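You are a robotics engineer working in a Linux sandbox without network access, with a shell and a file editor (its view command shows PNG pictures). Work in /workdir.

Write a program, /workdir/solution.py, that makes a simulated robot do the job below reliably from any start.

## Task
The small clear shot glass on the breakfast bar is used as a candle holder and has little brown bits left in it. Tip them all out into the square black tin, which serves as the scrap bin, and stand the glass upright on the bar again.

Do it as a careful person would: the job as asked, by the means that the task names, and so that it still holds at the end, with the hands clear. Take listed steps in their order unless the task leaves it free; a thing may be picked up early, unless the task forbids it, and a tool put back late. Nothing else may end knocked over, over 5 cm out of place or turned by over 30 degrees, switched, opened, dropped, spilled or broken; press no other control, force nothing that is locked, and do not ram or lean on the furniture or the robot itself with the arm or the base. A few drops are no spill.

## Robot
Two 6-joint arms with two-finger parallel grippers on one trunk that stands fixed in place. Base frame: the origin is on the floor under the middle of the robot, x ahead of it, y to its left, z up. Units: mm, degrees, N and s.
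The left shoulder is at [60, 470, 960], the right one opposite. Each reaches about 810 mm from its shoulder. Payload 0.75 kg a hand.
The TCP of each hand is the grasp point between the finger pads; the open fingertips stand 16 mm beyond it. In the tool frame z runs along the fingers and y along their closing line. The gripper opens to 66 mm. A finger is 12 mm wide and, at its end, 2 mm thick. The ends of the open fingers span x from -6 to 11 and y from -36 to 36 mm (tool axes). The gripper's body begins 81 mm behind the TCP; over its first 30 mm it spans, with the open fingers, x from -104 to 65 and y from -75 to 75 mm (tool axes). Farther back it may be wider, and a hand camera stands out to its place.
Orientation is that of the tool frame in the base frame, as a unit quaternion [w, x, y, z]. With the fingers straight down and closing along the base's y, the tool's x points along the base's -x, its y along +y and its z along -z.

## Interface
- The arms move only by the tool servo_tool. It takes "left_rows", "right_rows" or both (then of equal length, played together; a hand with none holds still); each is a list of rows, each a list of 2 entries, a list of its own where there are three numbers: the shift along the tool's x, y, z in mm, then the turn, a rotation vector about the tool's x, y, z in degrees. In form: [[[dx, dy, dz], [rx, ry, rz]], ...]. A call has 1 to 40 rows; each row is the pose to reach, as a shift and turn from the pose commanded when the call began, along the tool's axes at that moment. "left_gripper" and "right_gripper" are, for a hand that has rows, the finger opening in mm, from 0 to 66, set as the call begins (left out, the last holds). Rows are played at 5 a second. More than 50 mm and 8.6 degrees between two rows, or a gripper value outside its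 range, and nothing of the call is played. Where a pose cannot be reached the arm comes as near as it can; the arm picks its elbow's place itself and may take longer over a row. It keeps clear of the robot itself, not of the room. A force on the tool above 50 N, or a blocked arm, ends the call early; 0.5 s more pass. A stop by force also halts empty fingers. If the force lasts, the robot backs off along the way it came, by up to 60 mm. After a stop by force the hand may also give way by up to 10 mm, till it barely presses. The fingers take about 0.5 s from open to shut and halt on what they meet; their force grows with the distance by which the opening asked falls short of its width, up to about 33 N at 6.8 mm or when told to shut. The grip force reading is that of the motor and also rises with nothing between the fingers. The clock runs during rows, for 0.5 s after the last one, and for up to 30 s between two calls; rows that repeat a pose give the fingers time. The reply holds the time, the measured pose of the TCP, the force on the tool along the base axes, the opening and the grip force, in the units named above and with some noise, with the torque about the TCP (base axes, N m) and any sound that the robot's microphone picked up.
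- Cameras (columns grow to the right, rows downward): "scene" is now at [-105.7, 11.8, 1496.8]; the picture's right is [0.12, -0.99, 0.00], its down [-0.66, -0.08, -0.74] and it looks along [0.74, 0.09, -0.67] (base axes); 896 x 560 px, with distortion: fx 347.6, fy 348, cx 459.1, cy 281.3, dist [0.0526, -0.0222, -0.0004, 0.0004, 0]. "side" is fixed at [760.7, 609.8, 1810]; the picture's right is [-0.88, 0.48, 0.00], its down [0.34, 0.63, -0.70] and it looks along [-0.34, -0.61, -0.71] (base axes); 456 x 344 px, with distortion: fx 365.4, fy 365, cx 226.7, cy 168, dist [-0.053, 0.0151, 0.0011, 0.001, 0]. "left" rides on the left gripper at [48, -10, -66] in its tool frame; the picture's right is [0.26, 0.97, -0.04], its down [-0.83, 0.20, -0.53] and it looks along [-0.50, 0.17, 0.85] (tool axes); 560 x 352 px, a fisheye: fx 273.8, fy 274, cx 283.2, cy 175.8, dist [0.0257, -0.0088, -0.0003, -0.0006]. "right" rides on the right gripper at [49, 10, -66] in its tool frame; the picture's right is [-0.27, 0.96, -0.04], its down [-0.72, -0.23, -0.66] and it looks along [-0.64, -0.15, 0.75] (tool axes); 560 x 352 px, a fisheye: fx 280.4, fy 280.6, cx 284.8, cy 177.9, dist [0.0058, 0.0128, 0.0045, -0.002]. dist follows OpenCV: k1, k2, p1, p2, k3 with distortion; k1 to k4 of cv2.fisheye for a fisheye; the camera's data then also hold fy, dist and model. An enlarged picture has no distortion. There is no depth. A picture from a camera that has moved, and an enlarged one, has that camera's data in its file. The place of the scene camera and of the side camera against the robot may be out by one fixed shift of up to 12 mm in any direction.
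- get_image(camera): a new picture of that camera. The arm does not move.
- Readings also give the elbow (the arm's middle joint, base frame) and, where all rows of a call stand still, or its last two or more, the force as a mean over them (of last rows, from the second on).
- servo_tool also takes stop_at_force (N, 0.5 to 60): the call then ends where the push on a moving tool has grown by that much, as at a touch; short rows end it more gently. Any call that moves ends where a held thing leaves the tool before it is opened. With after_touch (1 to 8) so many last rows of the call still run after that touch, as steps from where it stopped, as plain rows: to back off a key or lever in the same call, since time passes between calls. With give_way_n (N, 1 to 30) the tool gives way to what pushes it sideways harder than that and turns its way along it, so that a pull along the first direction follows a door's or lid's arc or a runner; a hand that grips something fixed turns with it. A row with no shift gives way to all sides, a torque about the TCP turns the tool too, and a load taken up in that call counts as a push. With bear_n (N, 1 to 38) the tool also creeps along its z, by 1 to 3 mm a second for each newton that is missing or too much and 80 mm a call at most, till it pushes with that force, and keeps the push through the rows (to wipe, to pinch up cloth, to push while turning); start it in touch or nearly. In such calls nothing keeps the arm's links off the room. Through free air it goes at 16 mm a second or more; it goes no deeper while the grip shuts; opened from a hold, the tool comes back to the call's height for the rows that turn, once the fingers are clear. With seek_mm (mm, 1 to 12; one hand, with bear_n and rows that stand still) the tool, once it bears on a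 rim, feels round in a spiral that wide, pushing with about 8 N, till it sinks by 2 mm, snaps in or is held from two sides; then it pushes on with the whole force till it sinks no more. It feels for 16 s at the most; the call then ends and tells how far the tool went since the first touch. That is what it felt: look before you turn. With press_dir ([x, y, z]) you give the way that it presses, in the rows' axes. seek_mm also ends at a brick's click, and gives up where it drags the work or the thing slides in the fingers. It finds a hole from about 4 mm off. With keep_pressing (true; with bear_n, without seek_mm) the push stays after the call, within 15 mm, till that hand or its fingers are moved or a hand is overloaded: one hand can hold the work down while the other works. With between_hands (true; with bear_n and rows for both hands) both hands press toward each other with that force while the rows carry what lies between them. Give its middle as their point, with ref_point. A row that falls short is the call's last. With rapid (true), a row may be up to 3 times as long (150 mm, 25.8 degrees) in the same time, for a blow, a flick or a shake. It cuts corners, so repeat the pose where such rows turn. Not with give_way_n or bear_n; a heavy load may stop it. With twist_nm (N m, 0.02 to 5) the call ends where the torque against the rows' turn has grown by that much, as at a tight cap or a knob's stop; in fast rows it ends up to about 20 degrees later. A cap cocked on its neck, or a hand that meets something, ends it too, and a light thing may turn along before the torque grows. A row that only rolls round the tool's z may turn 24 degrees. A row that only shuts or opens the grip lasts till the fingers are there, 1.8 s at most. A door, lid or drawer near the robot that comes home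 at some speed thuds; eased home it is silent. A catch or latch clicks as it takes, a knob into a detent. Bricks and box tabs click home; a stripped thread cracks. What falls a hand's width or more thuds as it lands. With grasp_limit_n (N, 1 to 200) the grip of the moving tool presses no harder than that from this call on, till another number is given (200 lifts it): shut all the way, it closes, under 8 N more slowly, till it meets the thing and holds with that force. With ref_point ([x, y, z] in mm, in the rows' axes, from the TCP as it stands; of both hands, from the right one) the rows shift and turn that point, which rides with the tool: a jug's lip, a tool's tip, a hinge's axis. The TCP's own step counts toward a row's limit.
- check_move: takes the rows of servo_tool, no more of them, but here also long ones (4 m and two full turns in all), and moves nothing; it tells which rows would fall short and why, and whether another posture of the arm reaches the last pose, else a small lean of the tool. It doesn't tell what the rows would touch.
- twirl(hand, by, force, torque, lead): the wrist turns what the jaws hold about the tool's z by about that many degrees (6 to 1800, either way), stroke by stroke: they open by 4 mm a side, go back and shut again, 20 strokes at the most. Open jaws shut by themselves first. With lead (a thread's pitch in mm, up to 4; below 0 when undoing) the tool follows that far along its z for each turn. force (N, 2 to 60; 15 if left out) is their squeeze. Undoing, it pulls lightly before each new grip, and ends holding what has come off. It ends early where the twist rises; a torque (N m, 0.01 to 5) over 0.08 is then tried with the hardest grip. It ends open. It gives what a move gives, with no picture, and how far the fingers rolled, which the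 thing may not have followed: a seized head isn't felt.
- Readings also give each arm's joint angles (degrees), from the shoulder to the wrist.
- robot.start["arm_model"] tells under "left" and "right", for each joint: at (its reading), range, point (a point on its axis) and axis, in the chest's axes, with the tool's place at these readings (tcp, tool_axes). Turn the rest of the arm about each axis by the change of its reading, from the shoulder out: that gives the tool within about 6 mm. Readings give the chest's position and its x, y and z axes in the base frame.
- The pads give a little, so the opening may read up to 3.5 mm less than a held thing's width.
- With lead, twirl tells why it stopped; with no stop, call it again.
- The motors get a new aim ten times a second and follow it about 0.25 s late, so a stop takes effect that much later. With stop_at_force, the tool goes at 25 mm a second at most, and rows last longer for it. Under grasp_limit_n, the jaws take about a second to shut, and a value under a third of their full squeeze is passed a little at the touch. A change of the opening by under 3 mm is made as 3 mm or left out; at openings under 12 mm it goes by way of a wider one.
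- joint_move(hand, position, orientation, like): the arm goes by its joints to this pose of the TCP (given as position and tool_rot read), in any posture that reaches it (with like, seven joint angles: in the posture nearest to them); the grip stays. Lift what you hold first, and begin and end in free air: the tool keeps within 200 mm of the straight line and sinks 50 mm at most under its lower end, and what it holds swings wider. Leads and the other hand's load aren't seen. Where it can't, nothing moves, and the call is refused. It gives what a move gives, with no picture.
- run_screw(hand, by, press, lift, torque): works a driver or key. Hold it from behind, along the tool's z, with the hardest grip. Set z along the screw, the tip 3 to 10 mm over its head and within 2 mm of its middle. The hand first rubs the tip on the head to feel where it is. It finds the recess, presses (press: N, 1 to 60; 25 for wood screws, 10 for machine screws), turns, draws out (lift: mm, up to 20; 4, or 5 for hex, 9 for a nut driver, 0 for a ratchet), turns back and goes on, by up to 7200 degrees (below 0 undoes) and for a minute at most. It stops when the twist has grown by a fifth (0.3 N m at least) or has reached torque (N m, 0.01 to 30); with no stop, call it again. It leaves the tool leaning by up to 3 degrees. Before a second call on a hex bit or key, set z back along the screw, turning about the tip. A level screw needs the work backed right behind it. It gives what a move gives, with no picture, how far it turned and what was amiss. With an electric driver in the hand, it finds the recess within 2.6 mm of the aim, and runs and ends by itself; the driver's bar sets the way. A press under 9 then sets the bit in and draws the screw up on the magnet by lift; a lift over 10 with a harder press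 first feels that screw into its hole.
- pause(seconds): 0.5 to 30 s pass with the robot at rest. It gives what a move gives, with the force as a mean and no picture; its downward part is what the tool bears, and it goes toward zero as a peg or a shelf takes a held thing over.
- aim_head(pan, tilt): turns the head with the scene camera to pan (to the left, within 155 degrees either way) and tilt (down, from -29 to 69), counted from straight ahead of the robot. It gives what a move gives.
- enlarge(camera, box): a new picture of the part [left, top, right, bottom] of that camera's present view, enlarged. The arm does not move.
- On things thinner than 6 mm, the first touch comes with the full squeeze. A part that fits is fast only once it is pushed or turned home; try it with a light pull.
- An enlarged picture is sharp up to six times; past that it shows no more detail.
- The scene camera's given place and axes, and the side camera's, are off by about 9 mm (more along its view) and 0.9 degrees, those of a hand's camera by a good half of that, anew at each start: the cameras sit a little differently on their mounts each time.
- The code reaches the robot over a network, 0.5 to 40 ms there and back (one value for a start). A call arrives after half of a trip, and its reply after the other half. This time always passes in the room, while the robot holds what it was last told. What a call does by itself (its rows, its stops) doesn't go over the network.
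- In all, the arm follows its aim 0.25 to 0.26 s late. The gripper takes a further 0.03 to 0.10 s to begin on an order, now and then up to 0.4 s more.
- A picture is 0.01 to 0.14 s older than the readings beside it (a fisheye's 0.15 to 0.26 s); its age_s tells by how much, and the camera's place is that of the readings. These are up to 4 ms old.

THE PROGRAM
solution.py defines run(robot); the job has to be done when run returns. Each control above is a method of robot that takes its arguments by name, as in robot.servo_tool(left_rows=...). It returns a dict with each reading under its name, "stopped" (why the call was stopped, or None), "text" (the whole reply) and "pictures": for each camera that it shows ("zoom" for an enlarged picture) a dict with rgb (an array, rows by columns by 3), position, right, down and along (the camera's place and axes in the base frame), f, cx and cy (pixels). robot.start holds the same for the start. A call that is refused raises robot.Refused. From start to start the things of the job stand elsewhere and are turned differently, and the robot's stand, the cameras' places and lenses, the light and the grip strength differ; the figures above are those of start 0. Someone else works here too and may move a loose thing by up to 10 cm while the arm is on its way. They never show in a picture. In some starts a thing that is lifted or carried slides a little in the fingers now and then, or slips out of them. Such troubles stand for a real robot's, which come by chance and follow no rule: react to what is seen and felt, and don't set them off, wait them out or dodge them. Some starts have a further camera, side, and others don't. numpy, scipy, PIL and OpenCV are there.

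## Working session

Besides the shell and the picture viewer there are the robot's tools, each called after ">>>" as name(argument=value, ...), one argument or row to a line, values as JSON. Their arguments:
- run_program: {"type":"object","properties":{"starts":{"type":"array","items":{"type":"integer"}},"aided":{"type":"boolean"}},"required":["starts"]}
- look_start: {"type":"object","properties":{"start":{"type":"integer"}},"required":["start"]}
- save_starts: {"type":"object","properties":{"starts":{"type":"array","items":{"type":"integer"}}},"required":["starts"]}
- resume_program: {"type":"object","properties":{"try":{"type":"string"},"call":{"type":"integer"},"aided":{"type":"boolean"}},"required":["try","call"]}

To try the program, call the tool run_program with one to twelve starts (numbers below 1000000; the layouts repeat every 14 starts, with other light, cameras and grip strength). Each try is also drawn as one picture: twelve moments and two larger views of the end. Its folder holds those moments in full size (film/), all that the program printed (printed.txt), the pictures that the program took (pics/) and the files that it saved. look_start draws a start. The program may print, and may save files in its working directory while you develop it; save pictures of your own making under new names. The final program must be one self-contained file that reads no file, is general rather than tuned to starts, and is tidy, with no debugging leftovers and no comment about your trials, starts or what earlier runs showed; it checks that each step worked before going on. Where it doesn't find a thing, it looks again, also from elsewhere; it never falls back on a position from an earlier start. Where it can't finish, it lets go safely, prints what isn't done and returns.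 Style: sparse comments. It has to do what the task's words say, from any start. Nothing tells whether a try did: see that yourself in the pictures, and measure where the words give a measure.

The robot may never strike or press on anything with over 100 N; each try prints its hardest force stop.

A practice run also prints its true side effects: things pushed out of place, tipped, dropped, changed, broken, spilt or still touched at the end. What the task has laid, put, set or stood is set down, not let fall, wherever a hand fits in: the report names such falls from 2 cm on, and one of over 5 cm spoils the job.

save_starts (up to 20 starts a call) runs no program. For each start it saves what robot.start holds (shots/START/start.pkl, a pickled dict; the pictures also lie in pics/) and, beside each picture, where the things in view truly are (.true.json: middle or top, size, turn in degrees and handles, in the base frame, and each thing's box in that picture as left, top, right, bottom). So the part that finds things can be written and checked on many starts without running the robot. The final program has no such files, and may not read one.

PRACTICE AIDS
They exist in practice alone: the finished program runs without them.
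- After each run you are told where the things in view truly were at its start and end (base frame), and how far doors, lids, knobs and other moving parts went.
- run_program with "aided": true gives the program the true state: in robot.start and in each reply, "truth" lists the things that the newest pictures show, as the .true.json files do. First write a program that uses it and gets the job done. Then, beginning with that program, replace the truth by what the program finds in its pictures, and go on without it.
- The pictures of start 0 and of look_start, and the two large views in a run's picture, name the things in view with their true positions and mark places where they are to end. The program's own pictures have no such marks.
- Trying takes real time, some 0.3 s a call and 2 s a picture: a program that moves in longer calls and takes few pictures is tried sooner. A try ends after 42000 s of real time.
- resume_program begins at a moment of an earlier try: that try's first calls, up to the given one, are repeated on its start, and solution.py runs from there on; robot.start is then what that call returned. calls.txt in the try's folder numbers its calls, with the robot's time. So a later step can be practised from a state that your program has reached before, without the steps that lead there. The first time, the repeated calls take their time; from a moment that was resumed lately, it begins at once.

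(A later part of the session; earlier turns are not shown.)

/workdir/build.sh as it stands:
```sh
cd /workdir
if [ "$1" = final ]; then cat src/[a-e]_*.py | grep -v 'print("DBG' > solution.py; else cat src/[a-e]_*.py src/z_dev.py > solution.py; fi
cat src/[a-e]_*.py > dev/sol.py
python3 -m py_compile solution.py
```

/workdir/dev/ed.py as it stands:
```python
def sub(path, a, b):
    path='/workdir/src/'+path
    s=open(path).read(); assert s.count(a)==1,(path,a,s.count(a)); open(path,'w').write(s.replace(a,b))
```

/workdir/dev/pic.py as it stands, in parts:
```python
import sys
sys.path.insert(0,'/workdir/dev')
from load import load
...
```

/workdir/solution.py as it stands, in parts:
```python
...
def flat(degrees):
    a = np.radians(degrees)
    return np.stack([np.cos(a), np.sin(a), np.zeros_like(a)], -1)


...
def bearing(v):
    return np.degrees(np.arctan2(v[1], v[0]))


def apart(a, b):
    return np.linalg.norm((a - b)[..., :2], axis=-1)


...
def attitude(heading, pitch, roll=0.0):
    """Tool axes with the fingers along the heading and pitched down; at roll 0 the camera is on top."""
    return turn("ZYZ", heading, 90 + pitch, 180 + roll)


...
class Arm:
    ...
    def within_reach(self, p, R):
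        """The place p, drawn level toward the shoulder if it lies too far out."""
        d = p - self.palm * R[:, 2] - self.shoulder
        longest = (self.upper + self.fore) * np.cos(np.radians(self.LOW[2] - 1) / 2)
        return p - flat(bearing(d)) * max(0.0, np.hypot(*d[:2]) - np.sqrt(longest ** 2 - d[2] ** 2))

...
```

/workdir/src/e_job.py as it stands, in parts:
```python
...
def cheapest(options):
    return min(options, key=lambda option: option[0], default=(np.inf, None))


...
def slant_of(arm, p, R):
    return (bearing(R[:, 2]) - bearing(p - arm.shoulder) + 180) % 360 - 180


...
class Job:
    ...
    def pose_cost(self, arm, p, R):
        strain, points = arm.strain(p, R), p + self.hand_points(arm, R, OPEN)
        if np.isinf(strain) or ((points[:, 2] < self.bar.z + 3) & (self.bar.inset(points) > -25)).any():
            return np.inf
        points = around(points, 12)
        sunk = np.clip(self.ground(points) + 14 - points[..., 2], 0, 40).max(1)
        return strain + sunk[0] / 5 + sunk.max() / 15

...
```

```bash
cd /workdir && cat -n src/e_job.py | sed -n 270,520p
```

```text
   270	                again = self.spot_glass(self.scene(), self.tin, self.spotted.rim, 20)
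   271	                if not again or apart(again.rim, self.spotted.rim) > 8:
   272	                    glass = self.glass
   273	                    plan.arm.tuck()
   274	                    self.survey()
   275	                    self.glass = glass
   276	            self.align_scene()
   277	            begun, plan = plan, self.plan(plan)
   278	            if plan.continues(begun) and plan.arm.p[2] < self.bar.z + 200 and apart(plan.arm.p, self.glass.rim) < 120:
   279	                return plan
   280	            begun.arm.tuck()
   281	        raise Unfinished("no steady way to take the glass was found")
   282	
   283	    def pick(self, plan):
   284	        arm, sightings = plan.arm, []
   285	        heights = [120, 80, 48, 0]
   286	        for _ in range(9):
   287	            p, R = self.grip_pose(arm, self.glass, plan.pitch, plan.slant)
   288	            arm.reach(p + heights[0] * UP, R, 12 if heights[0] < 60 else 25, 2.0 if heights[0] < 60 else 8.0)
   289	            sighting = self.sight_glass(arm, self.glass, 20 + heights[0])
   290	            if not sighting:
   291	                raise Unfinished("the glass is no longer under the hand")
   292	            moved = apart(sighting[0] + self.glass.scale * sighting[1], self.glass.rim)
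   293	            sightings.append(sighting)
   294	            self.glass = self.locate(sightings)
   295	            miss = self.grip_pose(arm, self.glass, plan.pitch, plan.slant)[0] - arm.p
   296	            print("DBG pick", heights[0], "glass", self.glass.rim.round(1), round(self.glass.scale, 3), "miss", miss.round(1), "lag", (arm.p - arm.target[0]).round(1))
   297	            if moved > 25:
   298	                raise Unfinished("the glass was moved")
   299	            if heights[0] == 0 and np.linalg.norm(miss) < 3.5:
   300	                break
   301	            if heights[0] > 0 and moved < 7:
   302	                heights.pop(0)
   303	        if np.linalg.norm(miss) > 7:
   304	            raise Unfinished("the fingers did not get round the glass")
   305	        self.align_scene()
   306	        arm.grip(0)
   307	        if abs(arm.opening - 38 * self.glass.scale) > 6:
   308	            raise Unfinished("the fingers did not close on the glass")
   309	        arm.held = self.glass.carried(-arm.p @ arm.R, arm.R.T)
   310	        self.standing, self.own_pixels, self.trail = False, True, []
   311	        self.check_hold(arm)
   312	
   313	    # Holding the glass
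   314	
   315	    def check_hold(self, arm):
   316	        """See where the glass now sits in the fingers."""
   317	        view = arm.look()
   318	        self.own_pixels &= view.tones[..., 1] < 0.14
   319	        glass = arm.held.carried(arm.p, arm.R)
   320	        fits = [fit_rim(view, glass)]
   321	        if fits[0][1] < 0.85:
   322	            fits += [fit_rim(view, guess) for _, guess in
   323	                     rim_candidates(view, glass.rim, 28, 0.7, glass.scale * np.linspace(0.6, 1.25, 17), 2)]
   324	        seen, shown = max(fits, key=lambda fit: fit[1])
   325	        if shown > 0.45:
   326	            glass = Glass(view.p + (seen.rim - view.p) * glass.scale / seen.scale, glass.scale, glass.axis)
   327	            arm.held = glass.carried(-arm.p @ arm.R, arm.R.T)
   328	        self.trail.append(at_height(glass.foot, self.glass.foot[2]))
   329	        print("DBG hold", arm.held.rim.round(1), round(shown, 2), arm.opening, "lag", (arm.p - arm.target[0]).round(1), "foot", round(glass.foot[2] - self.bar.z))
   330	        return view, glass
   331	
   332	    def watch(self, arm):
   333	        """Check the hold, and look past the glass at the tin; says whether the tin was seen where expected."""
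   334	        view, glass = self.check_hold(arm)
   335	        if apart(arm.p, self.tin.foot) > 185:
   336	            return False
   337	        view.hide([glass.outline(1)[:12]])
   338	        cv2.fillConvexPoly(view.hidden, np.int32(view.project(glass.rim + 0.8 * RIM_RADIUS * glass.scale * glass.spokes(24))), 0)
   339	        view.hide(arm.solids(7)[2:4] + [glass.foot + 18 * np.r_[glass.spokes(12), glass.spokes(12) + glass.axis]])
   340	        view.hidden |= cv2.dilate(self.own_pixels.astype(np.uint8), disc(2))
   341	        tin, quality = fit_tin(view, self.tin, sized=True)
   342	        print("DBG tin below", tin.foot.round(), round(tin.yaw), round(quality, 2), "was", self.tin.foot.round(), round(self.tin.yaw), "dist", round(apart(arm.p, self.tin.foot)))
   343	        if quality < 0.62:
   344	            return False
   345	        shift, self.tin = apart(tin.foot, self.tin.foot), tin
   346	        return shift < 20
   347	
   348	    def advance(self, arm, p, R):
   349	        """Carry the upright glass one short leg toward this pose; says whether that was the last."""
   350	        path = self.carry_path(arm, p, R)
   351	        heights = np.array([q[2] for q, _ in path[1:7]])
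   352	        if heights[0] > arm.p[2] + 9:
   353	            arm.reach(at_height(path[0][0], heights[0]), path[0][1], speed=12, tolerance=6)
   354	            return False
   355	        steps = np.cumprod(heights < heights[0] + 9).sum()
   356	        arm.follow(path[1:steps + 1], speed=28, spin=8.4)
   357	        return steps == len(path) - 1
   358	
   359	    def bring_over_tin(self, arm, side, tilt):
   360	        """Carry the glass to where the pour begins, and give the pour's path once the tin is seen below."""
   361	        misses = 0
   362	        for _ in range(40):
   363	            cost, *way = self.best_pour(arm, arm.held, side, tilt)
   364	            if np.isinf(cost):
   365	                raise Unfinished("the glass cannot be tipped over the tin in this grip")
   366	            p, R = self.pour_path(arm, arm.held, *way, tilt, 1)[0]
   367	            there = self.advance(arm, p - 50 * misses * flat(bearing(R[:, 2])), R)
   368	            seen = self.watch(arm)
   369	            if not firm(arm.held):
   370	                raise Unfinished("the glass slid in the fingers")
   371	            if there and seen:
   372	                path = self.pour_path(arm, arm.held, *way, tilt, 6)
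   373	                print("DBG pour", round(cost, 1), way, [round(p[2] - self.bar.z) for p, _ in path])
   374	                arm.follow(self.carry_path(arm, *path[0]))
   375	                return path
   376	            misses += there
   377	            if misses > 2:
   378	                break
   379	        raise Unfinished("the tin could not be made out under the hand")
   380	
   381	    def pour(self, arm, side):
   382	        for tilt in (POUR_TILT, POUR_TILT + 12, POUR_TILT + 24):
   383	            path = self.bring_over_tin(arm, side, tilt)
   384	            self.way_back = [(at_height(p, max(p[2] + 12, path[-1][0][2])), R) for p, R in path[::-1]]
   385	            arm.reach(*path[0], tolerance=6)
   386	            arm.follow(path[1:8], spin=8.4)
   387	            print("DBG lag", (arm.p - arm.target[0]).round(1), arm.opening)
   388	            arm.follow(path[8:], spin=5.6)
   389	            print("DBG lag", (arm.p - arm.target[0]).round(1), arm.opening)
   390	            arm.follow(self.way_back, spin=17)
   391	            self.way_back = []
   392	            view, glass = self.check_hold(arm)
   393	            floor, covered = glass_floor(view, glass)
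   394	            print("DBG floor", round(covered, 3), unit(glass.rim - floor).round(2), glass.axis.round(2))
   395	            if covered < 0.012:
   396	                self.emptied = True
   397	                return
   398	        raise Unfinished("bits are left in the glass")
   399	
   400	    def set_down(self, arm, spot, nearest=False):
   401	        side, outward = np.sign(slant_of(arm, *arm.target)), bearing(spot - arm.shoulder)
   402	
   403	        def pose(slant):
   404	            R = attitude(outward + slant, arm.held.pitch)
   405	            return arm.within_reach(spot - R @ arm.held.foot, R), R
   406	
   407	        _, slant = cheapest((self.pose_cost(arm, pose(slant)[0] - 3 * flat(outward), pose(slant)[1])
   408	                             + abs(slant - slant_of(arm, *arm.target)) / 100, slant) for slant in side * self.SLANTS)
   409	        for _ in range(30):
   410	            there = self.advance(arm, *pose(slant))
   411	            self.check_hold(arm)
   412	            if there:
   413	                break
   414	            if not (nearest or firm(arm.held)):
   415	                raise Unfinished("the glass slid in the fingers")
   416	        else:
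   417	            raise Unfinished("the glass could not be carried back")
   418	        p, R = pose(slant)
   419	        arm.reach(p + 10 * UP, R, 10)
   420	        self.lower(arm, p, R)
   421	        put = self.check_hold(arm)[1]
   422	        self.let_go(arm)
   423	        sighting = self.sight_glass(arm, Glass(put.foot + GLASS_HEIGHT * put.scale * UP, put.scale, UP), 40)
   424	        if not sighting:
   425	            raise Unfinished("the glass is not seen standing where it was put")
   426	        self.standing = True
   427	
   428	    def lower(self, arm, p, R):
   429	        """Go down, past p if need be, till the hand stays behind its command because the glass stands."""
   430	        for height in np.arange(arm.p[2] - p[2] - 3, -40, -3):
   431	            arm.play([arm.posture(arm.within_reach(p + height * UP, R), R)], 3, 2)
   432	            print("DBG down", round(height), round(arm.p[2] - arm.target[0][2], 1))
   433	            if arm.p[2] - arm.target[0][2] > (6 if height < -1 else 12):
   434	                return
   435	        raise Unfinished("the bar was not felt under the glass")
   436	
   437	    def let_go(self, arm):
   438	        """Open the fingers and take the hand straight up, clear of the glass."""
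   439	        arm.held, self.way_back = None, []
   440	        if 22 < arm.opening < OPEN - 3:
   441	            arm.grip(OPEN)
   442	        arm.target = arm.p, arm.R
   443	        if self.bar and arm.p[2] < self.bar.z + 110:
   444	            arm.follow([(at_height(arm.p, self.bar.z + 125), arm.R)], 14)
   445	        if arm.opening < OPEN - 3:
   446	            arm.grip(OPEN)
   447	
   448	    # The whole job
   449	
   450	    def attempt(self):
   451	        self.survey()
   452	        plan = self.approach()
   453	        arm = plan.arm
   454	        self.pick(plan)
   455	        home = self.homes.setdefault(arm, self.trail[0])
   456	        if plan.spot is not None:
   457	            revised = self.plan(plan)
   458	            home = at_height(plan.spot if revised.spot is None else revised.spot, home[2])
   459	        elif not self.emptied:
   460	            self.pour(arm, np.sign(plan.slant))
   461	        self.set_down(arm, home)
   462	        arm.tuck(None if self.emptied else 0)
   463	
   464	    def put_back(self, arm):
   465	        """Stand a glass that is still held on the nearest free place that it passed."""
   466	        if self.way_back:
   467	            reached = np.argmax([np.trace(R.T @ arm.R) for _, R in self.way_back])
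   468	            arm.follow(self.way_back[reached:])
   469	            self.way_back = []
   470	        free = self.trail[:1] + [spot for spot in self.trail if self.room_at(spot) > 45]
   471	        self.set_down(arm, min(free, key=lambda spot: apart(spot, self.trail[-1])), nearest=True)
   472	
   473	    def clear_hands(self):
   474	        for arm in sorted(self.arms, key=lambda arm: not arm.held):
   475	            if arm.held:
   476	                self.put_back(arm)
   477	            self.let_go(arm)
   478	            if abs(arm.p[1]) < abs(arm.shoulder[1]) - 60:
   479	                arm.tuck(0)
   480	            elif self.bar:
   481	                arm.tuck()
   482	
   483	    def give_up(self, problem):
   484	        for arm in self.arms:
   485	            with suppress(Exception):
   486	                if arm.held:
   487	                    self.lower(arm, at_height(arm.p, self.bar.z - (arm.R @ arm.held.foot)[2]), arm.R)
   488	            with suppress(Exception):
   489	                self.let_go(arm)
   490	        left = ["the bits are not all in the tin"] * (not self.emptied)
   491	        left += ["the glass is not standing on the bar"] * (not self.standing)
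   492	        print(f"Not done: {' and '.join(left)} ({problem}).")
   493	
   494	    def do(self):
   495	        problem = "no attempt got through"
   496	        for _ in range(12):
   497	            try:
   498	                self.clear_hands()
   499	                if not (self.emptied and self.standing):
   500	                    self.attempt()
   501	            except Exception as error:
   502	                print("DBG PROBLEM", repr(error), "" if isinstance(error, Unfinished) else __import__("traceback").format_exc())
   503	                problem = error
   504	                if not isinstance(error, Hopeless):
   505	                    continue
   506	            if self.emptied and self.standing or isinstance(problem, Hopeless):
   507	                break
   508	        if self.emptied and self.standing:
   509	            print("Done: the bits are in the tin and the glass stands on the bar.")
   510	        else:
   511	            self.give_up(problem)
   512	
   513	
   514	def run(robot):
   515	    Job(robot).do()
```

```bash
cd /workdir && ls runs/015_start29 runs/015_start29/film; cat runs/015_start29/dbg.txt | grep -v "down\|sight" | head -170; cat runs/015_start29/printed.txt
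```

```text
runs/015_start29:
calls.txt
dbg.txt
film
film.png
log.pkl
pics
printed.txt
solution.py
start.pkl

runs/015_start29/film:
00_0s.png
01_14s.png
02_38s.png
03_54s.png
04_78s.png
05_105s.png
06_124s.png
07_155s.png
08_189s.png
09_227s.png
10_274s.png
11_321s.png
  0   0.0    true [729.0, -227.0] [863.0, 915.0] 0
  0   0.0 truetin [695. 172.]
  3   8.5    true [729.0, -227.0] [863.0, 915.0] 0
  4   8.5 spot [ 701. -213.  937.] 1.0 0.9 0.933
  4   8.5 map tin [681. 173. 883.] 21 0.971 glass [ 700. -214.  937.] shift [0. 0. 0.]
  4   8.5 plan 6.3 right 45 -14 [600.39168955 -10.77740238 883.35809344]
  9  26.9    true [729.0, -227.0] [863.0, 915.0] 0
 10  26.9    true [729.0, -227.0] [863.0, 915.0] 0
 11  26.9 spot [ 701. -213.  937.] 1.0 0.9 0.933
 11  26.9 map tin [711. 155. 858.] 21 0.971 glass [ 729. -232.  912.] shift [ 30. -17. -25.]
 11  26.9 plan 15.8 right 42 -14 [629.94528751 -28.25322014 858.42415489]
 14  30.9    true [729.0, -227.0] [863.0, 915.0] 0
 14  30.9 pick 120 glass [ 730.6 -227.8  910.6] 0.944 miss [   1.     2.4 -120.5] lag [ 0.5  1.4 -0.7]
 17  33.4    true [729.0, -227.0] [863.0, 915.0] 0
 17  33.4 pick 80 glass [ 730.3 -225.9  910. ] 0.945 miss [ -3.5   5.5 -85.6] lag [ 3.2 -3.6  5. ]
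 24  39.9    true [729.0, -227.0] [863.0, 915.0] 0
 24  39.9 pick 48 glass [ 731.4 -223.4  909.8] 0.946 miss [  1.1   3.1 -46.6] lag [-0.1 -0.6 -1.6]
 27  43.1    true [729.0, -227.0] [863.0, 915.0] 0
 27  43.1 pick 0 glass [ 731.8 -220.8  910.1] 0.946 miss [ 0.6  2.8 -0.9] lag [-0.1 -0.2  1.1]
 27  43.1 map tin [714. 166. 857.] 21 0.971 glass [ 732. -221.  910.] shift [ 32.  -7. -27.]
 29  44.9    true [729.0, -228.0] [862.0, 917.0] 3
 29  44.9 hold [ 18.5  -0.2 -16.4] 1.0 34.8 lag [-0.   0.2 -0.2] foot 3
 29  44.9 plan 15.6 right 42 -9 [632.66105807 -17.50161985 856.66752466]
 34  50.3    true [728.0, -229.0] [874.0, 929.0] 3
 34  50.3 hold [ 18.4  -0.2 -16.4] 1.0 34.8 lag [-0.7 -0.4 -2.2] foot 14
 36  52.3    true [677.0, -127.0] [862.0, 922.0] 10
 36  52.3 hold [  7.7  -0.1 -15.4] 0.95 34.8 lag [-0.  -1.9 -3.7] foot 4
 39  54.7    true [678.0, -126.0] [868.0, 929.0] 13
 39  54.7 hold [  2.7  -0.2 -12.3] 0.93 35.4 lag [ 0.2 -0.4 -0.9] foot 9
 39  54.7 PROBLEM Unfinished('the glass slid in the fingers') 
 41  55.6    true [678.0, -126.0] [876.0, 937.0] 13
 41  55.6 hold [  2.7  -0.1 -12. ] 0.87 35.4 lag [ 0.9 -0.3  2.7] foot 19
 48  63.6    true [678.0, -124.0] [861.0, 922.0] 13
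 48  63.6 hold [  3.1  -0.2 -12.4] 0.9 35.4 lag [0.7 1.1 6.7] foot 4
 52  69.2    true [681.0, -123.0] [863.0, 915.0] 0
 56  81.3    true [681.0, -123.0] [863.0, 915.0] 0
 57  81.3 spot [ 686. -120.  910.] 1.0 1.0 0.927
 57  81.3 map tin [715. 166. 857.] 20 0.972 glass [ 685. -121.  910.] shift [ 32.  -7. -27.]
 57  81.3 plan 16.0 right 39 -22 [629.940527    -7.37091706 856.66752466]
 62  96.1    true [681.0, -123.0] [863.0, 915.0] 0
 62  96.1 map tin [713. 162. 858.] 20 0.972 glass [ 684. -126.  911.] shift [ 31. -11. -25.]
 62  96.1 plan 15.7 right 42 -14 [628.47276774 -12.03282934 858.02550149]
 65  99.8    true [681.0, -123.0] [863.0, 915.0] 0
 65  99.8 pick 120 glass [ 683.8 -127.7  909.8] 0.943 miss [  -0.4   -0.5 -118.3] lag [ 0.4 -1.3 -3.3]
 68 102.2    true [681.0, -123.0] [863.0, 915.0] 0
 68 102.2 pick 80 glass [ 683.  -121.8  908.5] 0.946 miss [ -5.6   8.2 -79.2] lag [ 4.8 -2.4 -2.2]
 72 106.3    true [681.0, -123.0] [863.0, 915.0] 0
 72 106.3 pick 48 glass [ 683.2 -120.5  909.2] 0.945 miss [  1.4   0.6 -46.1] lag [-1.2  0.8 -1.2]
 79 113.3    true [681.0, -123.0] [863.0, 915.0] 0
 79 113.3 pick 0 glass [ 683.5 -117.   909.2] 0.944 miss [2.4 4.  3.3] lag [-2.1 -0.5 -3.3]
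 84 118.4    true [681.0, -123.0] [863.0, 915.0] 0
 84 118.4 pick 0 glass [ 683.4 -117.3  909.4] 0.944 miss [ 0.4 -1.5  0. ] lag [-0.5  1.1  0.2]
 84 118.4 map tin [713. 170. 856.] 20 0.972 glass [ 683. -117.  909.] shift [ 30.  -3. -27.]
 86 120.0    true [680.0, -120.0] [863.0, 917.0] 2
 86 120.0 hold [ 15.6  -0.6 -16.3] 1.0 34.8 lag [-0.3  1.5  1.7] foot 3
 86 120.0 plan 11.6 right 39 -22 [628.1185044   -3.52611994 855.94473485]
 88 122.5    true [678.0, -121.0] [872.0, 925.0] 2
 88 122.5 hold [ 15.5  -0.6 -16.2] 1.0 34.8 lag [-1.9  0.4 -4.9] foot 11
 90 124.5    true [642.0, -39.0] [861.0, 922.0] 14
 90 124.5 hold [  1.8  -0.3 -12.4] 1.0 35.4 lag [1.6 0.5 0.1] foot 4
 90 124.5 PROBLEM Unfinished('the glass slid in the fingers') 
 94 128.1    true [639.0, -40.0] [872.0, 932.0] 14
 94 128.1 hold [  1.8  -0.1 -12.1] 0.92 35.4 lag [-1.1 -0.3 -2.5] foot 13
 96 129.1    true [642.0, -44.0] [872.0, 932.0] 14
 96 129.1 hold [  1.8  -0.3 -12.1] 0.9 35.4 lag [ 0.9 -4.1 -2.8] foot 13
104 136.4    true [643.0, -38.0] [865.0, 926.0] 14
104 136.4 hold [  1.9  -0.  -12.2] 0.88 35.4 lag [0.8 1.4 7.2] foot 7
108 142.3    true [648.0, -35.0] [863.0, 915.0] 0
112 155.0    true [648.0, -35.0] [863.0, 915.0] 0
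113 155.0 spot [653. -33. 909.] 1.0 1.0 0.924
113 155.0 map tin [713. 170. 856.] 21 0.974 glass [651. -33. 909.] shift [ 30.  -3. -27.]
113 155.0 plan 13.9 right 39 -9 [632.00195806  -1.66267781 855.94473485]
118 170.2    true [648.0, -35.0] [863.0, 915.0] 0
118 170.2 map tin [711. 166. 854.] 21 0.974 glass [649. -37. 907.] shift [ 29.  -7. -30.]
118 170.2 plan 13.2 right 39 -9 [630.17317368  -5.76526404 853.53505267]
125 178.0    true [648.0, -35.0] [863.0, 915.0] 0
125 178.0 pick 120 glass [650.9 -40.1 908.2] 0.941 miss [   5.    -2.4 -117.4] lag [ 0.   2.2 -1.5]
129 181.4    true [648.0, -35.0] [863.0, 915.0] 0
129 181.4 pick 80 glass [649.3 -34.5 907.3] 0.943 miss [ -1.    5.  -85.7] lag [-0.6  0.7  4.8]
132 184.0    true [648.0, -35.0] [863.0, 915.0] 0
132 184.0 pick 48 glass [649.2 -32.2 907.2] 0.944 miss [ -0.4   2.3 -48.7] lag [ 0.3 -0.   0.5]
139 191.5    true [648.0, -35.0] [863.0, 915.0] 0
139 191.5 pick 0 glass [649.2 -28.5 906.8] 0.946 miss [-0.1  4.2 -0.1] lag [ 0.1 -0.5 -0.3]
143 195.0    true [648.0, -35.0] [863.0, 915.0] 0
143 195.0 pick 0 glass [649.7 -28.8 907.2] 0.946 miss [-0.9  0.1  0.9] lag [ 1.5 -0.4 -0.4]
143 195.0 map tin [712. 174. 854.] 21 0.974 glass [650. -29. 907.] shift [ 29.   1. -30.]
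145 196.6    true [647.0, -33.0] [863.0, 918.0] 3
145 196.6 hold [ 16.3  -0.1 -16.7] 1.0 34.2 lag [1.7 0.5 0.8] foot 4
145 196.6 plan 15.9 left 27 9 None
147 199.9    true [647.0, -32.0] [900.0, 959.0] 8
147 199.9 hold [ 11.9  -0.1 -14.9] 0.95 34.8 lag [0.5 1.7 5.2] foot 43
149 201.3    true [628.0, -8.0] [891.0, 949.0] 7
149 201.3 hold [ 12.2   0.1 -15. ] 0.93 34.8 lag [-1.6  1.2 -4.7] foot 33
157 212.0    true [632.0, -9.0] [862.0, 920.0] 8
157 212.0 hold [ 11.8  -0.1 -15. ] 0.97 34.8 lag [ 2.  -0.1  6.8] foot 4
161 218.0    true [634.0, -7.0] [863.0, 915.0] 0
165 230.9    true [634.0, -7.0] [863.0, 915.0] 0
166 230.9 spot [637.  -2. 907.] 1.0 0.97 0.923
166 230.9 map tin [712. 175. 854.] 21 0.974 glass [636.  -2. 907.] shift [ 29.   1. -30.]
166 230.9 plan 6.7 left 36 9 None
171 246.2    true [634.0, -7.0] [863.0, 915.0] 0
171 246.2 map tin [713. 176. 857.] 21 0.974 glass [637.  -1. 910.] shift [ 30.   3. -27.]
171 246.2 plan 6.6 left 36 9 None
175 250.8    true [634.0, -7.0] [863.0, 915.0] 0
175 250.8 pick 120 glass [637.9  -1.8 910.2] 0.943 miss [   8.3   -5.7 -120.1] lag [ 0.8 -2.1 -0. ]
179 254.2    true [634.0, -7.0] [863.0, 915.0] 0
179 254.2 pick 80 glass [637.9  -2.2 910.1] 0.943 miss [  1.8  -1.5 -78.7] lag [-0.6 -0.1 -1.4]
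182 256.9    true [634.0, -7.0] [863.0, 915.0] 0
182 256.9 pick 48 glass [638.2  -2.8 910. ] 0.944 miss [  0.3   0.7 -47.6] lag [ 0.1 -1.2 -0.5]
185 260.1    true [634.0, -7.0] [863.0, 915.0] 0
185 260.1 pick 0 glass [638.7  -3.  909.5] 0.946 miss [ 2.1 -0.4  0.1] lag [-1.6  0.2 -0.6]
185 260.1 map tin [714. 174. 856.] 21 0.974 glass [639.  -3. 910.] shift [ 32.   1. -27.]
187 261.7    true [633.0, -8.0] [863.0, 915.0] 0
187 261.7 hold [ 17.    0.7 -11.7] 1.0 35.4 lag [-1.5 -0.1 -1. ] foot 2
193 268.1    true [635.0, -7.0] [916.0, 969.0] 1
193 268.1 hold [ 17.    0.4 -11.8] 1.0 35.4 lag [  0.7  -0.5 -11.6] foot 55
196 270.1    true [635.0, -6.0] [925.0, 977.0] 0
196 270.1 hold [ 16.8   0.7 -11.8] 1.0 35.4 lag [-0.2  0.8 -3.8] foot 63
198 272.2    true [691.0, 99.0] [923.0, 975.0] 0
198 272.2 hold [ 16.8   0.9 -11.4] 1.0 35.4 lag [-2.3  2.4 -4.5] foot 62
198 272.2 tin below [704. 176. 856.] 20 0.97 was [714. 174. 856.] 21 dist 74
200 274.2    true [721.0, 168.0] [919.0, 971.0] 1
200 274.2 hold [ 16.9   0.9 -11.7] 1.0 35.4 lag [-0.8 -2.2 -7.3] foot 59
200 274.2 tin below [705. 177. 856.] 20 0.94 was [704. 176. 856.] 20 dist 21
200 274.2 pour 1.8 [22, 22] [97, 97, 97, 87, 88, 88, 88, 88, 88, 87, 84, 91, 93, 94, 100, 107, 114, 121, 121]
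203 279.9 lag [ 1.1 -1.2  2. ] 35.4
204 285.0 lag [-1.7 -5.4 -0.1] 35.4
206 290.0    true [721.0, 171.0] [946.0, 1000.0] 1
206 290.0 hold [ 16.7   0.7 -14.2] 0.97 34.8 lag [ 0.  -0.5 -3.4] foot 87
206 290.0 floor 0.0 [-0.02  0.    1.  ] [0.01 0.01 1.  ]
208 292.4    true [622.0, 122.0] [927.0, 981.0] 2
208 292.4 hold [ 16.6   0.5 -14.3] 1.0 34.8 lag [1.1 0.5 1.7] foot 70
210 294.0    true [573.0, 61.0] [927.0, 982.0] 4
210 294.0 hold [ 15.9   0.6 -17.9] 0.97 33.9 lag [-0.7 -1.1  1.4] foot 70
217 305.4    true [583.0, 54.0] [862.0, 918.0] 4
217 305.4 hold [ 15.8   0.3 -17.9] 0.98 33.9 lag [ 1.6 -1.3  7.6] foot 6
221 311.7    true [583.0, 54.0] [863.0, 915.0] 0
223 321.2 PRINT Done: the bits are in the tin and the glass stands on the bar.
Done: the bits are in the tin and the glass stands on the bar.
```

View /workdir/runs/015_start29/film.png

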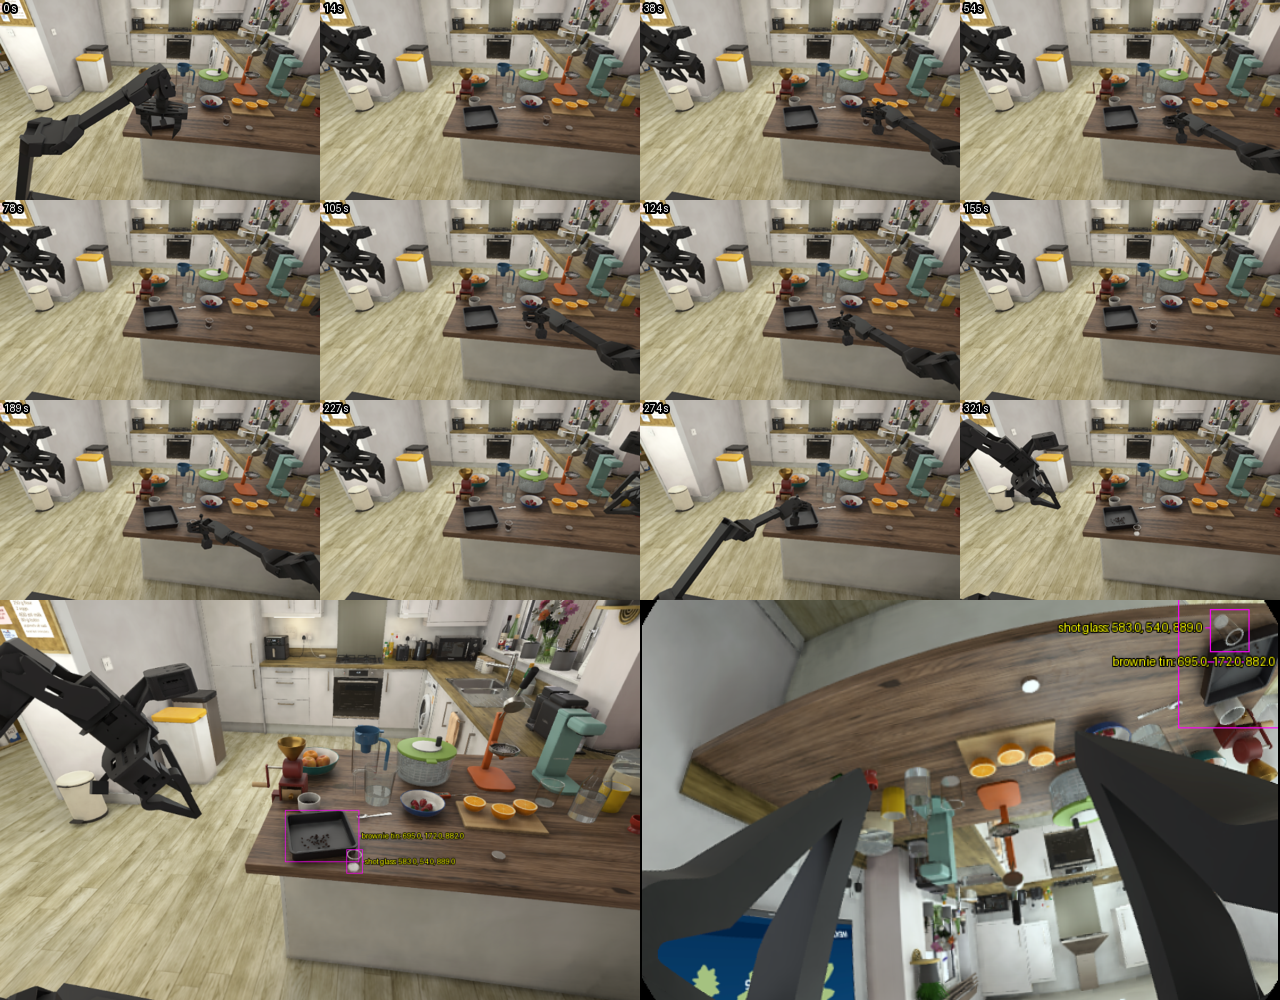

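```bash
cd /workdir && cat runs/015_start15/dbg.txt | grep -v "down\|sight\|spot\|map\|pick [1-9]" | head -120
```

```text
  0   0.0    true [729.0, -227.0] [863.0, 915.0] 0
  0   0.0 truetin [695. 172.]
  3   8.1    true [729.0, -227.0] [863.0, 915.0] 0
  4   8.1 plan 6.2 right 45 22 [593.65346059 -23.36058457 881.93622294]
  9  25.4    true [729.0, -227.0] [863.0, 915.0] 0
 10  25.4    true [729.0, -227.0] [863.0, 915.0] 0
 11  25.4 plan 14.6 right 45 9 [624.85072792 -25.27105018 853.25023096]
 15  30.6    true [729.0, -227.0] [863.0, 915.0] 0
 18  32.9    true [729.0, -227.0] [863.0, 915.0] 0
 21  34.9    true [729.0, -227.0] [863.0, 915.0] 0
 28  41.3    true [729.0, -227.0] [863.0, 915.0] 0
 32  45.4    true [729.0, -227.0] [863.0, 915.0] 0
 32  45.4 pick 0 glass [ 729.2 -217.   906.4] 0.944 miss [-1.7  2.5  0.1] lag [1.7 0.3 0.4]
 34  47.1    true [730.0, -229.0] [863.0, 916.0] 0
 34  47.1 hold [ 16.7  -0.3 -17.8] 1.0 34.3 lag [1.8 0.4 0.4] foot 1
 34  47.1 plan 12.4 right 39 22 [628.22820815  -5.78042837 853.09035174]
 37  50.9    true [727.0, -229.0] [863.0, 916.0] 1
 37  50.9 hold [  7.2   0.2 -12.6] 1.0 35.9 lag [-0.1  1.  -2.4] foot 3
 40  53.0    true [727.0, -229.0] [872.0, 926.0] 2
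 40  53.0 hold [  6.2   0.5 -11. ] 0.98 35.9 lag [ 0.7  0.5 -3.4] foot 11
 40  53.0 PROBLEM Unfinished('the glass slid in the fingers') 
 42  53.9    true [728.0, -229.0] [876.0, 930.0] 2
 42  53.9 hold [  6.4   0.1 -10.7] 0.98 35.9 lag [ 0.2 -0.2 -0.8] foot 15
 50  65.2    true [729.0, -230.0] [862.0, 917.0] 2
 50  65.2 hold [  6.6   0.1 -10.4] 0.98 35.9 lag [ 1.8 -1.1  7.4] foot 2
 54  70.7    true [730.0, -230.0] [863.0, 915.0] 0
 58  82.4    true [730.0, -230.0] [863.0, 915.0] 0
 59  82.4 plan 11.6 right 39 22 [628.82363218  -6.97889544 853.09035174]
 64  96.3    true [730.0, -230.0] [863.0, 915.0] 0
 64  96.3 plan 11.5 right 42 14 [624.99014781 -12.05892056 853.48829552]
 68 100.8    true [730.0, -230.0] [863.0, 915.0] 0
 73 104.8    true [730.0, -230.0] [863.0, 915.0] 0
 77 108.2    true [730.0, -230.0] [863.0, 915.0] 0
 80 111.2    true [730.0, -230.0] [863.0, 915.0] 0
 80 111.2 pick 0 glass [ 729.7 -217.1  905.6] 0.945 miss [1.4 4.1 4. ] lag [-0.9 -0.2 -3.8]
 86 115.8    true [730.0, -230.0] [863.0, 915.0] 0
 86 115.8 pick 0 glass [ 729.8 -217.7  905.8] 0.945 miss [ 0.5 -0.7  0.7] lag [-0.4  0.1 -0.5]
 88 117.3    true [729.0, -229.0] [863.0, 915.0] 0
 88 117.3 hold [ 16.2  -0.5 -16.5] 1.0 34.7 lag [-0.1  0.2 -0. ] foot 1
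 88 117.3 plan 11.2 right 39 22 [627.76597778  -4.80325151 852.83518179]
 93 122.7    true [729.0, -230.0] [875.0, 928.0] 0
 93 122.7 hold [ 16.3  -0.3 -16.7] 0.97 34.7 lag [-0.4 -0.9 -3.2] foot 13
 95 124.9    true [678.0, -123.0] [876.0, 929.0] 1
 95 124.9 hold [ 17.2   0.2 -19.2] 1.0 33.5 lag [-0.3 -1.4 -4.3] foot 14
 97 126.4    true [645.0, -49.0] [874.0, 928.0] 2
 97 126.4 hold [ 16.9   0.  -19.5] 1.0 33.5 lag [-0.2 -0.7 -4.1] foot 12
 99 128.6    true [645.0, -47.0] [907.0, 961.0] 2
 99 128.6 hold [ 17.   -0.1 -19.8] 1.0 33.5 lag [ 0.7  1.9 -1.1] foot 44
101 129.9    true [625.0, -8.0] [901.0, 955.0] 2
101 129.9 hold [ 17.1   0.1 -19.5] 0.98 33.5 lag [-1.6  0.9 -7.6] foot 38
114 146.2    true [629.0, -12.0] [862.0, 917.0] 2
114 146.2 hold [ 16.8  -0.1 -19.6] 1.0 33.5 lag [0.8 0.1 8.1] foot 0
118 151.8    true [629.0, -11.0] [863.0, 915.0] 0
122 164.4    true [629.0, -11.0] [863.0, 915.0] 0
123 164.4 plan 4.8 left 36 9 None
128 179.7    true [629.0, -11.0] [863.0, 915.0] 0
128 179.7 plan 4.6 left 36 9 None
132 184.3    true [629.0, -11.0] [863.0, 915.0] 0
135 186.7    true [629.0, -11.0] [863.0, 915.0] 0
142 192.9    true [629.0, -11.0] [863.0, 915.0] 0
145 195.9    true [629.0, -11.0] [863.0, 915.0] 0
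145 195.9 pick 0 glass [634.4  -7.  909.1] 0.947 miss [ 2.7  0.1 -1. ] lag [-1.3 -0.4  1. ]
147 197.4    true [628.0, -13.0] [863.0, 915.0] 0
147 197.4 hold [ 17.4   0.6 -11.1] 1.0 36.3 lag [-1.5 -0.1 -0.6] foot 1
148 200.7 TEXT stopped in row 10 (left hand): the held thing left the tool; the commanded pose is now the measured one
148 200.7 PROBLEM Unfinished('the glass slipped out of the fingers') 
154 217.7    true [631.0, -17.0] [863.0, 915.0] 0
155 217.7 plan 5.6 left 36 9 None
160 233.4    true [631.0, -17.0] [863.0, 915.0] 0
160 233.4 plan 4.9 left 36 9 None
164 237.6    true [631.0, -17.0] [863.0, 915.0] 0
168 241.1    true [631.0, -17.0] [863.0, 915.0] 0
174 246.6    true [631.0, -17.0] [863.0, 915.0] 0
181 253.4    true [631.0, -17.0] [863.0, 915.0] 0
181 253.4 pick 0 glass [636.3 -12.6 909.3] 0.943 miss [ 3.1 -0.9 10. ] lag [ -1.7   0.2 -10.3]
184 255.3    true [631.0, -17.0] [863.0, 915.0] 0
184 255.3 pick 0 glass [636.2 -12.8 909.3] 0.943 miss [ 0.6  0.9 -0.1] lag [-0.7 -1.   0.1]
186 256.9    true [630.0, -17.0] [863.0, 915.0] 0
186 256.9 hold [ 12.5   0.2 -11.4] 1.0 35.9 lag [-0.  -0.9  3.5] foot 1
190 261.6    true [626.0, -10.0] [928.0, 986.0] 5
190 261.6 hold [ 11.4   0.1 -16. ] 1.0 34.7 lag [0.5 0.9 1.4] foot 70
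192 263.6    true [679.0, 83.0] [921.0, 978.0] 5
192 263.6 hold [ 11.6   0.2 -16.2] 0.95 34.7 lag [-0.7 -1.4 -3.9] foot 63
192 263.6 tin below [692. 173. 856.] 21 0.79 was [710. 171. 856.] 20 dist 89
194 265.6    true [705.0, 168.0] [921.0, 978.0] 5
194 265.6 hold [ 11.5  -0.  -16.1] 0.97 34.7 lag [-0.5  0.4 -0.8] foot 64
194 265.6 tin below [702. 178. 856.] 21 0.98 was [692. 173. 856.] 21 dist 22
194 265.6 pour 0.9 [22, 22] [98, 98, 98, 87, 88, 88, 88, 88, 88, 87, 84, 84, 87, 93, 99, 105, 106, 112, 112]
197 271.3 lag [ 0.  1. -1.] 34.7
198 276.4 lag [-1.   0.   1.6] 34.7
200 281.4    true [715.0, 174.0] [938.0, 997.0] 7
200 281.4 hold [ 11.5   0.  -17.6] 0.95 34.7 lag [0.4 1.2 2.9] foot 83
200 281.4 floor 0.0 [-0.12  0.02  0.99] [-0.01  0.    1.  ]
202 284.0    true [640.0, 82.0] [931.0, 991.0] 8
202 284.0 hold [ 11.4  -0.  -16.9] 0.9 34.7 lag [-1.2 -0.9  8.7] foot 75
204 285.7    true [626.0, -10.0] [930.0, 989.0] 8
204 285.7 hold [ 11.9   0.1 -17.3] 0.9 34.7 lag [-1.1 -0.5  5.7] foot 73
214 298.7    true [632.0, -14.0] [861.0, 920.0] 8
214 298.7 hold [ 11.8  -0.1 -17.4] 0.95 34.7 lag [1.8 0.4 6.8] foot 4
218 305.1    true [636.0, -16.0] [863.0, 915.0] 0
220 315.5 PRINT Done: the bits are in the tin and the glass stands on the bar.
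```

```bash
cd /workdir && ls runs | sed 's/_start/ /' | awk '{a[$1]=a[$1]" "$2} END{for(k in a) print k, a[k]}' | sort; grep -H "left the tool\|slipped" runs/*/dbg.txt runs/*/printed.txt | cut -c1-170; cat dev/ed.py
```

```text
002  6
003  6
005  1
006  0 1 12
007  12
009  0 1 12 4
010  10 11 13 2 26 3 32 5 6 7 8 9
011  14 15 16 17 18 19 2 20 21 22 3 5
012  11 15 16 22 23 24 25 27 28 29 30 31
013  15
014  33 34 35 36 37 38 39 40 41 42 43 44
015  12 15 23 29 35 38 40 41
runs/006_start12/dbg.txt: 31 STOPPED stopped in row 35 (right hand): the held thing left the tool; the commanded pose is now the measured one
runs/006_start12/dbg.txt: 31 TEXT stopped in row 35 (right hand): the held thing left the tool; the commanded pose is now the measured one
runs/012_start15/dbg.txt: 95 128.4 TEXT stopped in row 8 (left hand): the held thing left the tool; the commanded pose is now the measured one
runs/012_start15/dbg.txt: 95 128.4 PROBLEM Unfinished('the glass slipped out of the fingers') 
runs/015_start15/dbg.txt:148 200.7 TEXT stopped in row 10 (left hand): the held thing left the tool; the commanded pose is now the measured one
runs/015_start15/dbg.txt:148 200.7 PROBLEM Unfinished('the glass slipped out of the fingers') 
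runs/006_start12/printed.txt:    raise GlassLost("the glass slipped out of the fingers")
runs/006_start12/printed.txt:<run_path>.GlassLost: the glass slipped out of the fingers
runs/007_start12/printed.txt:32 stopped in row 2 (right hand): the held thing left the tool; the commanded pose is now the measured one [576.4, -166.2, 956.0] 0.0 [('shot
runs/013_start15/printed.txt:6 127.9 stopped in row 1 (left hand): the held thing left the tool; the commanded pose is now the measured one [654.5, 20.5, 955.7] 5.9 [([70
def sub(path, a, b):
    path='/workdir/src/'+path
    s=open(path).read(); assert s.count(a)==1,(path,a,s.count(a)); open(path,'w').write(s.replace(a,b))
```

```bash
cd /workdir && rm -rf src_v2 && cp -r src src_v2 && cat > /tmp/e1.py <<'EOF'
import sys; sys.path.insert(0,'/workdir/dev')
from ed import sub
sub('e_job.py','''        side, outward = np.sign(slant_of(arm, *arm.target)), bearing(spot - arm.shoulder)

        def pose(slant):
            R = attitude(outward + slant, arm.held.pitch)
            return arm.within_reach(spot - R @ arm.held.foot, R), R

        _, slant = cheapest((self.pose_cost(arm, pose(slant)[0] - 3 * flat(outward), pose(slant)[1])
                             + abs(slant - slant_of(arm, *arm.target)) / 100, slant) for slant in side * self.SLANTS)
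''','''        now, outward = slant_of(arm, *arm.target), bearing(spot - arm.shoulder)

        def pose(slant):
            R = attitude(outward + slant, arm.held.pitch)
            return arm.within_reach(spot - R @ arm.held.foot, R), R

        def cost(slant):
            p, R = pose(slant)
            short = apart(p + R @ arm.held.foot, spot)
            return self.pose_cost(arm, p - 3 * flat(outward), R) + short / 2 + abs(slant - now) / 100

        slant = min(np.copysign(self.SLANTS, now), key=cost)
''')
EOF
python3 /tmp/e1.py; sh build.sh final; awk 'length>120{print FILENAME":"NR": "$0}' solution.py; python3 -m pyflakes solution.py 2>&1 | head; wc solution.py
```

```text
solution.py:690:         for score, rough in glass_candidates(view, at_height(near, level), within, 1.5, scale * np.array([0.96, 1.04]))[:4]:
solution.py:702:         for outward, pan in ((None, None), (0, None), (35, 0), (35, -40), (35, 40), (-35, -45), (-35, 45), (75, -20), (75, 20)):
solution.py:774:             places = start + np.outer(shares, p - start) + np.outer(bend * np.sin(np.pi * shares), np.cross(UP, p - start))
solution.py:800:                 risk = (max(0.0, 90 + self.tin.outside(landing)) / 15) ** 2 + max(0.0, path[-1][0][2] - self.bar.z - 118) / 15
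solution.py:801:                 options.append((max(self.pose_cost(arm, *pose) for pose in path) + risk + abs(slant) / 150, slant, beyond))
solution.py:952:         cv2.fillConvexPoly(view.hidden, np.int32(view.project(glass.rim + 0.8 * RIM_RADIUS * glass.scale * glass.spokes(24))), 0)
python3.13: No module named pyflakes
 1126  6403 53316 solution.py
```

```bash
cd /workdir && cat dev/mont.py; ls runs/015_start12/pics | tail -5; python3 - <<'EOF'
from PIL import Image
im=Image.open('/workdir/runs/015_start12/film.png'); print(im.size)
import glob
print(Image.open(sorted(glob.glob('/workdir/runs/015_start12/film/*'))[-1]).size)
EOF
```

```text
import sys, cv2, numpy as np
def mont(ims, cols, out, size=None):
    if size is None: size=(max(i.shape[1] for i in ims), max(i.shape[0] for i in ims))
    rows=(len(ims)+cols-1)//cols
    M=np.zeros((rows*size[1],cols*size[0],3),np.uint8)
    for k,i in enumerate(ims):
        s=min(size[0]/i.shape[1],size[1]/i.shape[0])
        j=cv2.resize(i,(int(i.shape[1]*s),int(i.shape[0]*s)),interpolation=cv2.INTER_AREA if s<1 else cv2.INTER_CUBIC)
        r,c=divmod(k,cols)
        M[r*size[1]:r*size[1]+j.shape[0],c*size[0]:c*size[0]+j.shape[1]]=j
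    cv2.imwrite(out,M)
if __name__=='__main__':
    out,cols,w,h=sys.argv[1],int(sys.argv[2]),int(sys.argv[3]),int(sys.argv[4])
    ims=[]
    for f in sys.argv[5:]:
        im=cv2.imread(f)
        s=min(w/im.shape[1],h/im.shape[0])
        im=cv2.resize(im,(int(im.shape[1]*s),int(im.shape[0]*s)),interpolation=cv2.INTER_AREA if s<1 else cv2.INTER_CUBIC)
        cv2.putText(im,f[-34:],(3,12),cv2.FONT_HERSHEY_SIMPLEX,0.4,(0,255,255),1)
        ims.append(im)
    mont(ims,cols,out,(w,h))
120_right.png
129_right.json
129_right.png
133_right.json
133_right.png
(1280, 1000)
(640, 400)
```

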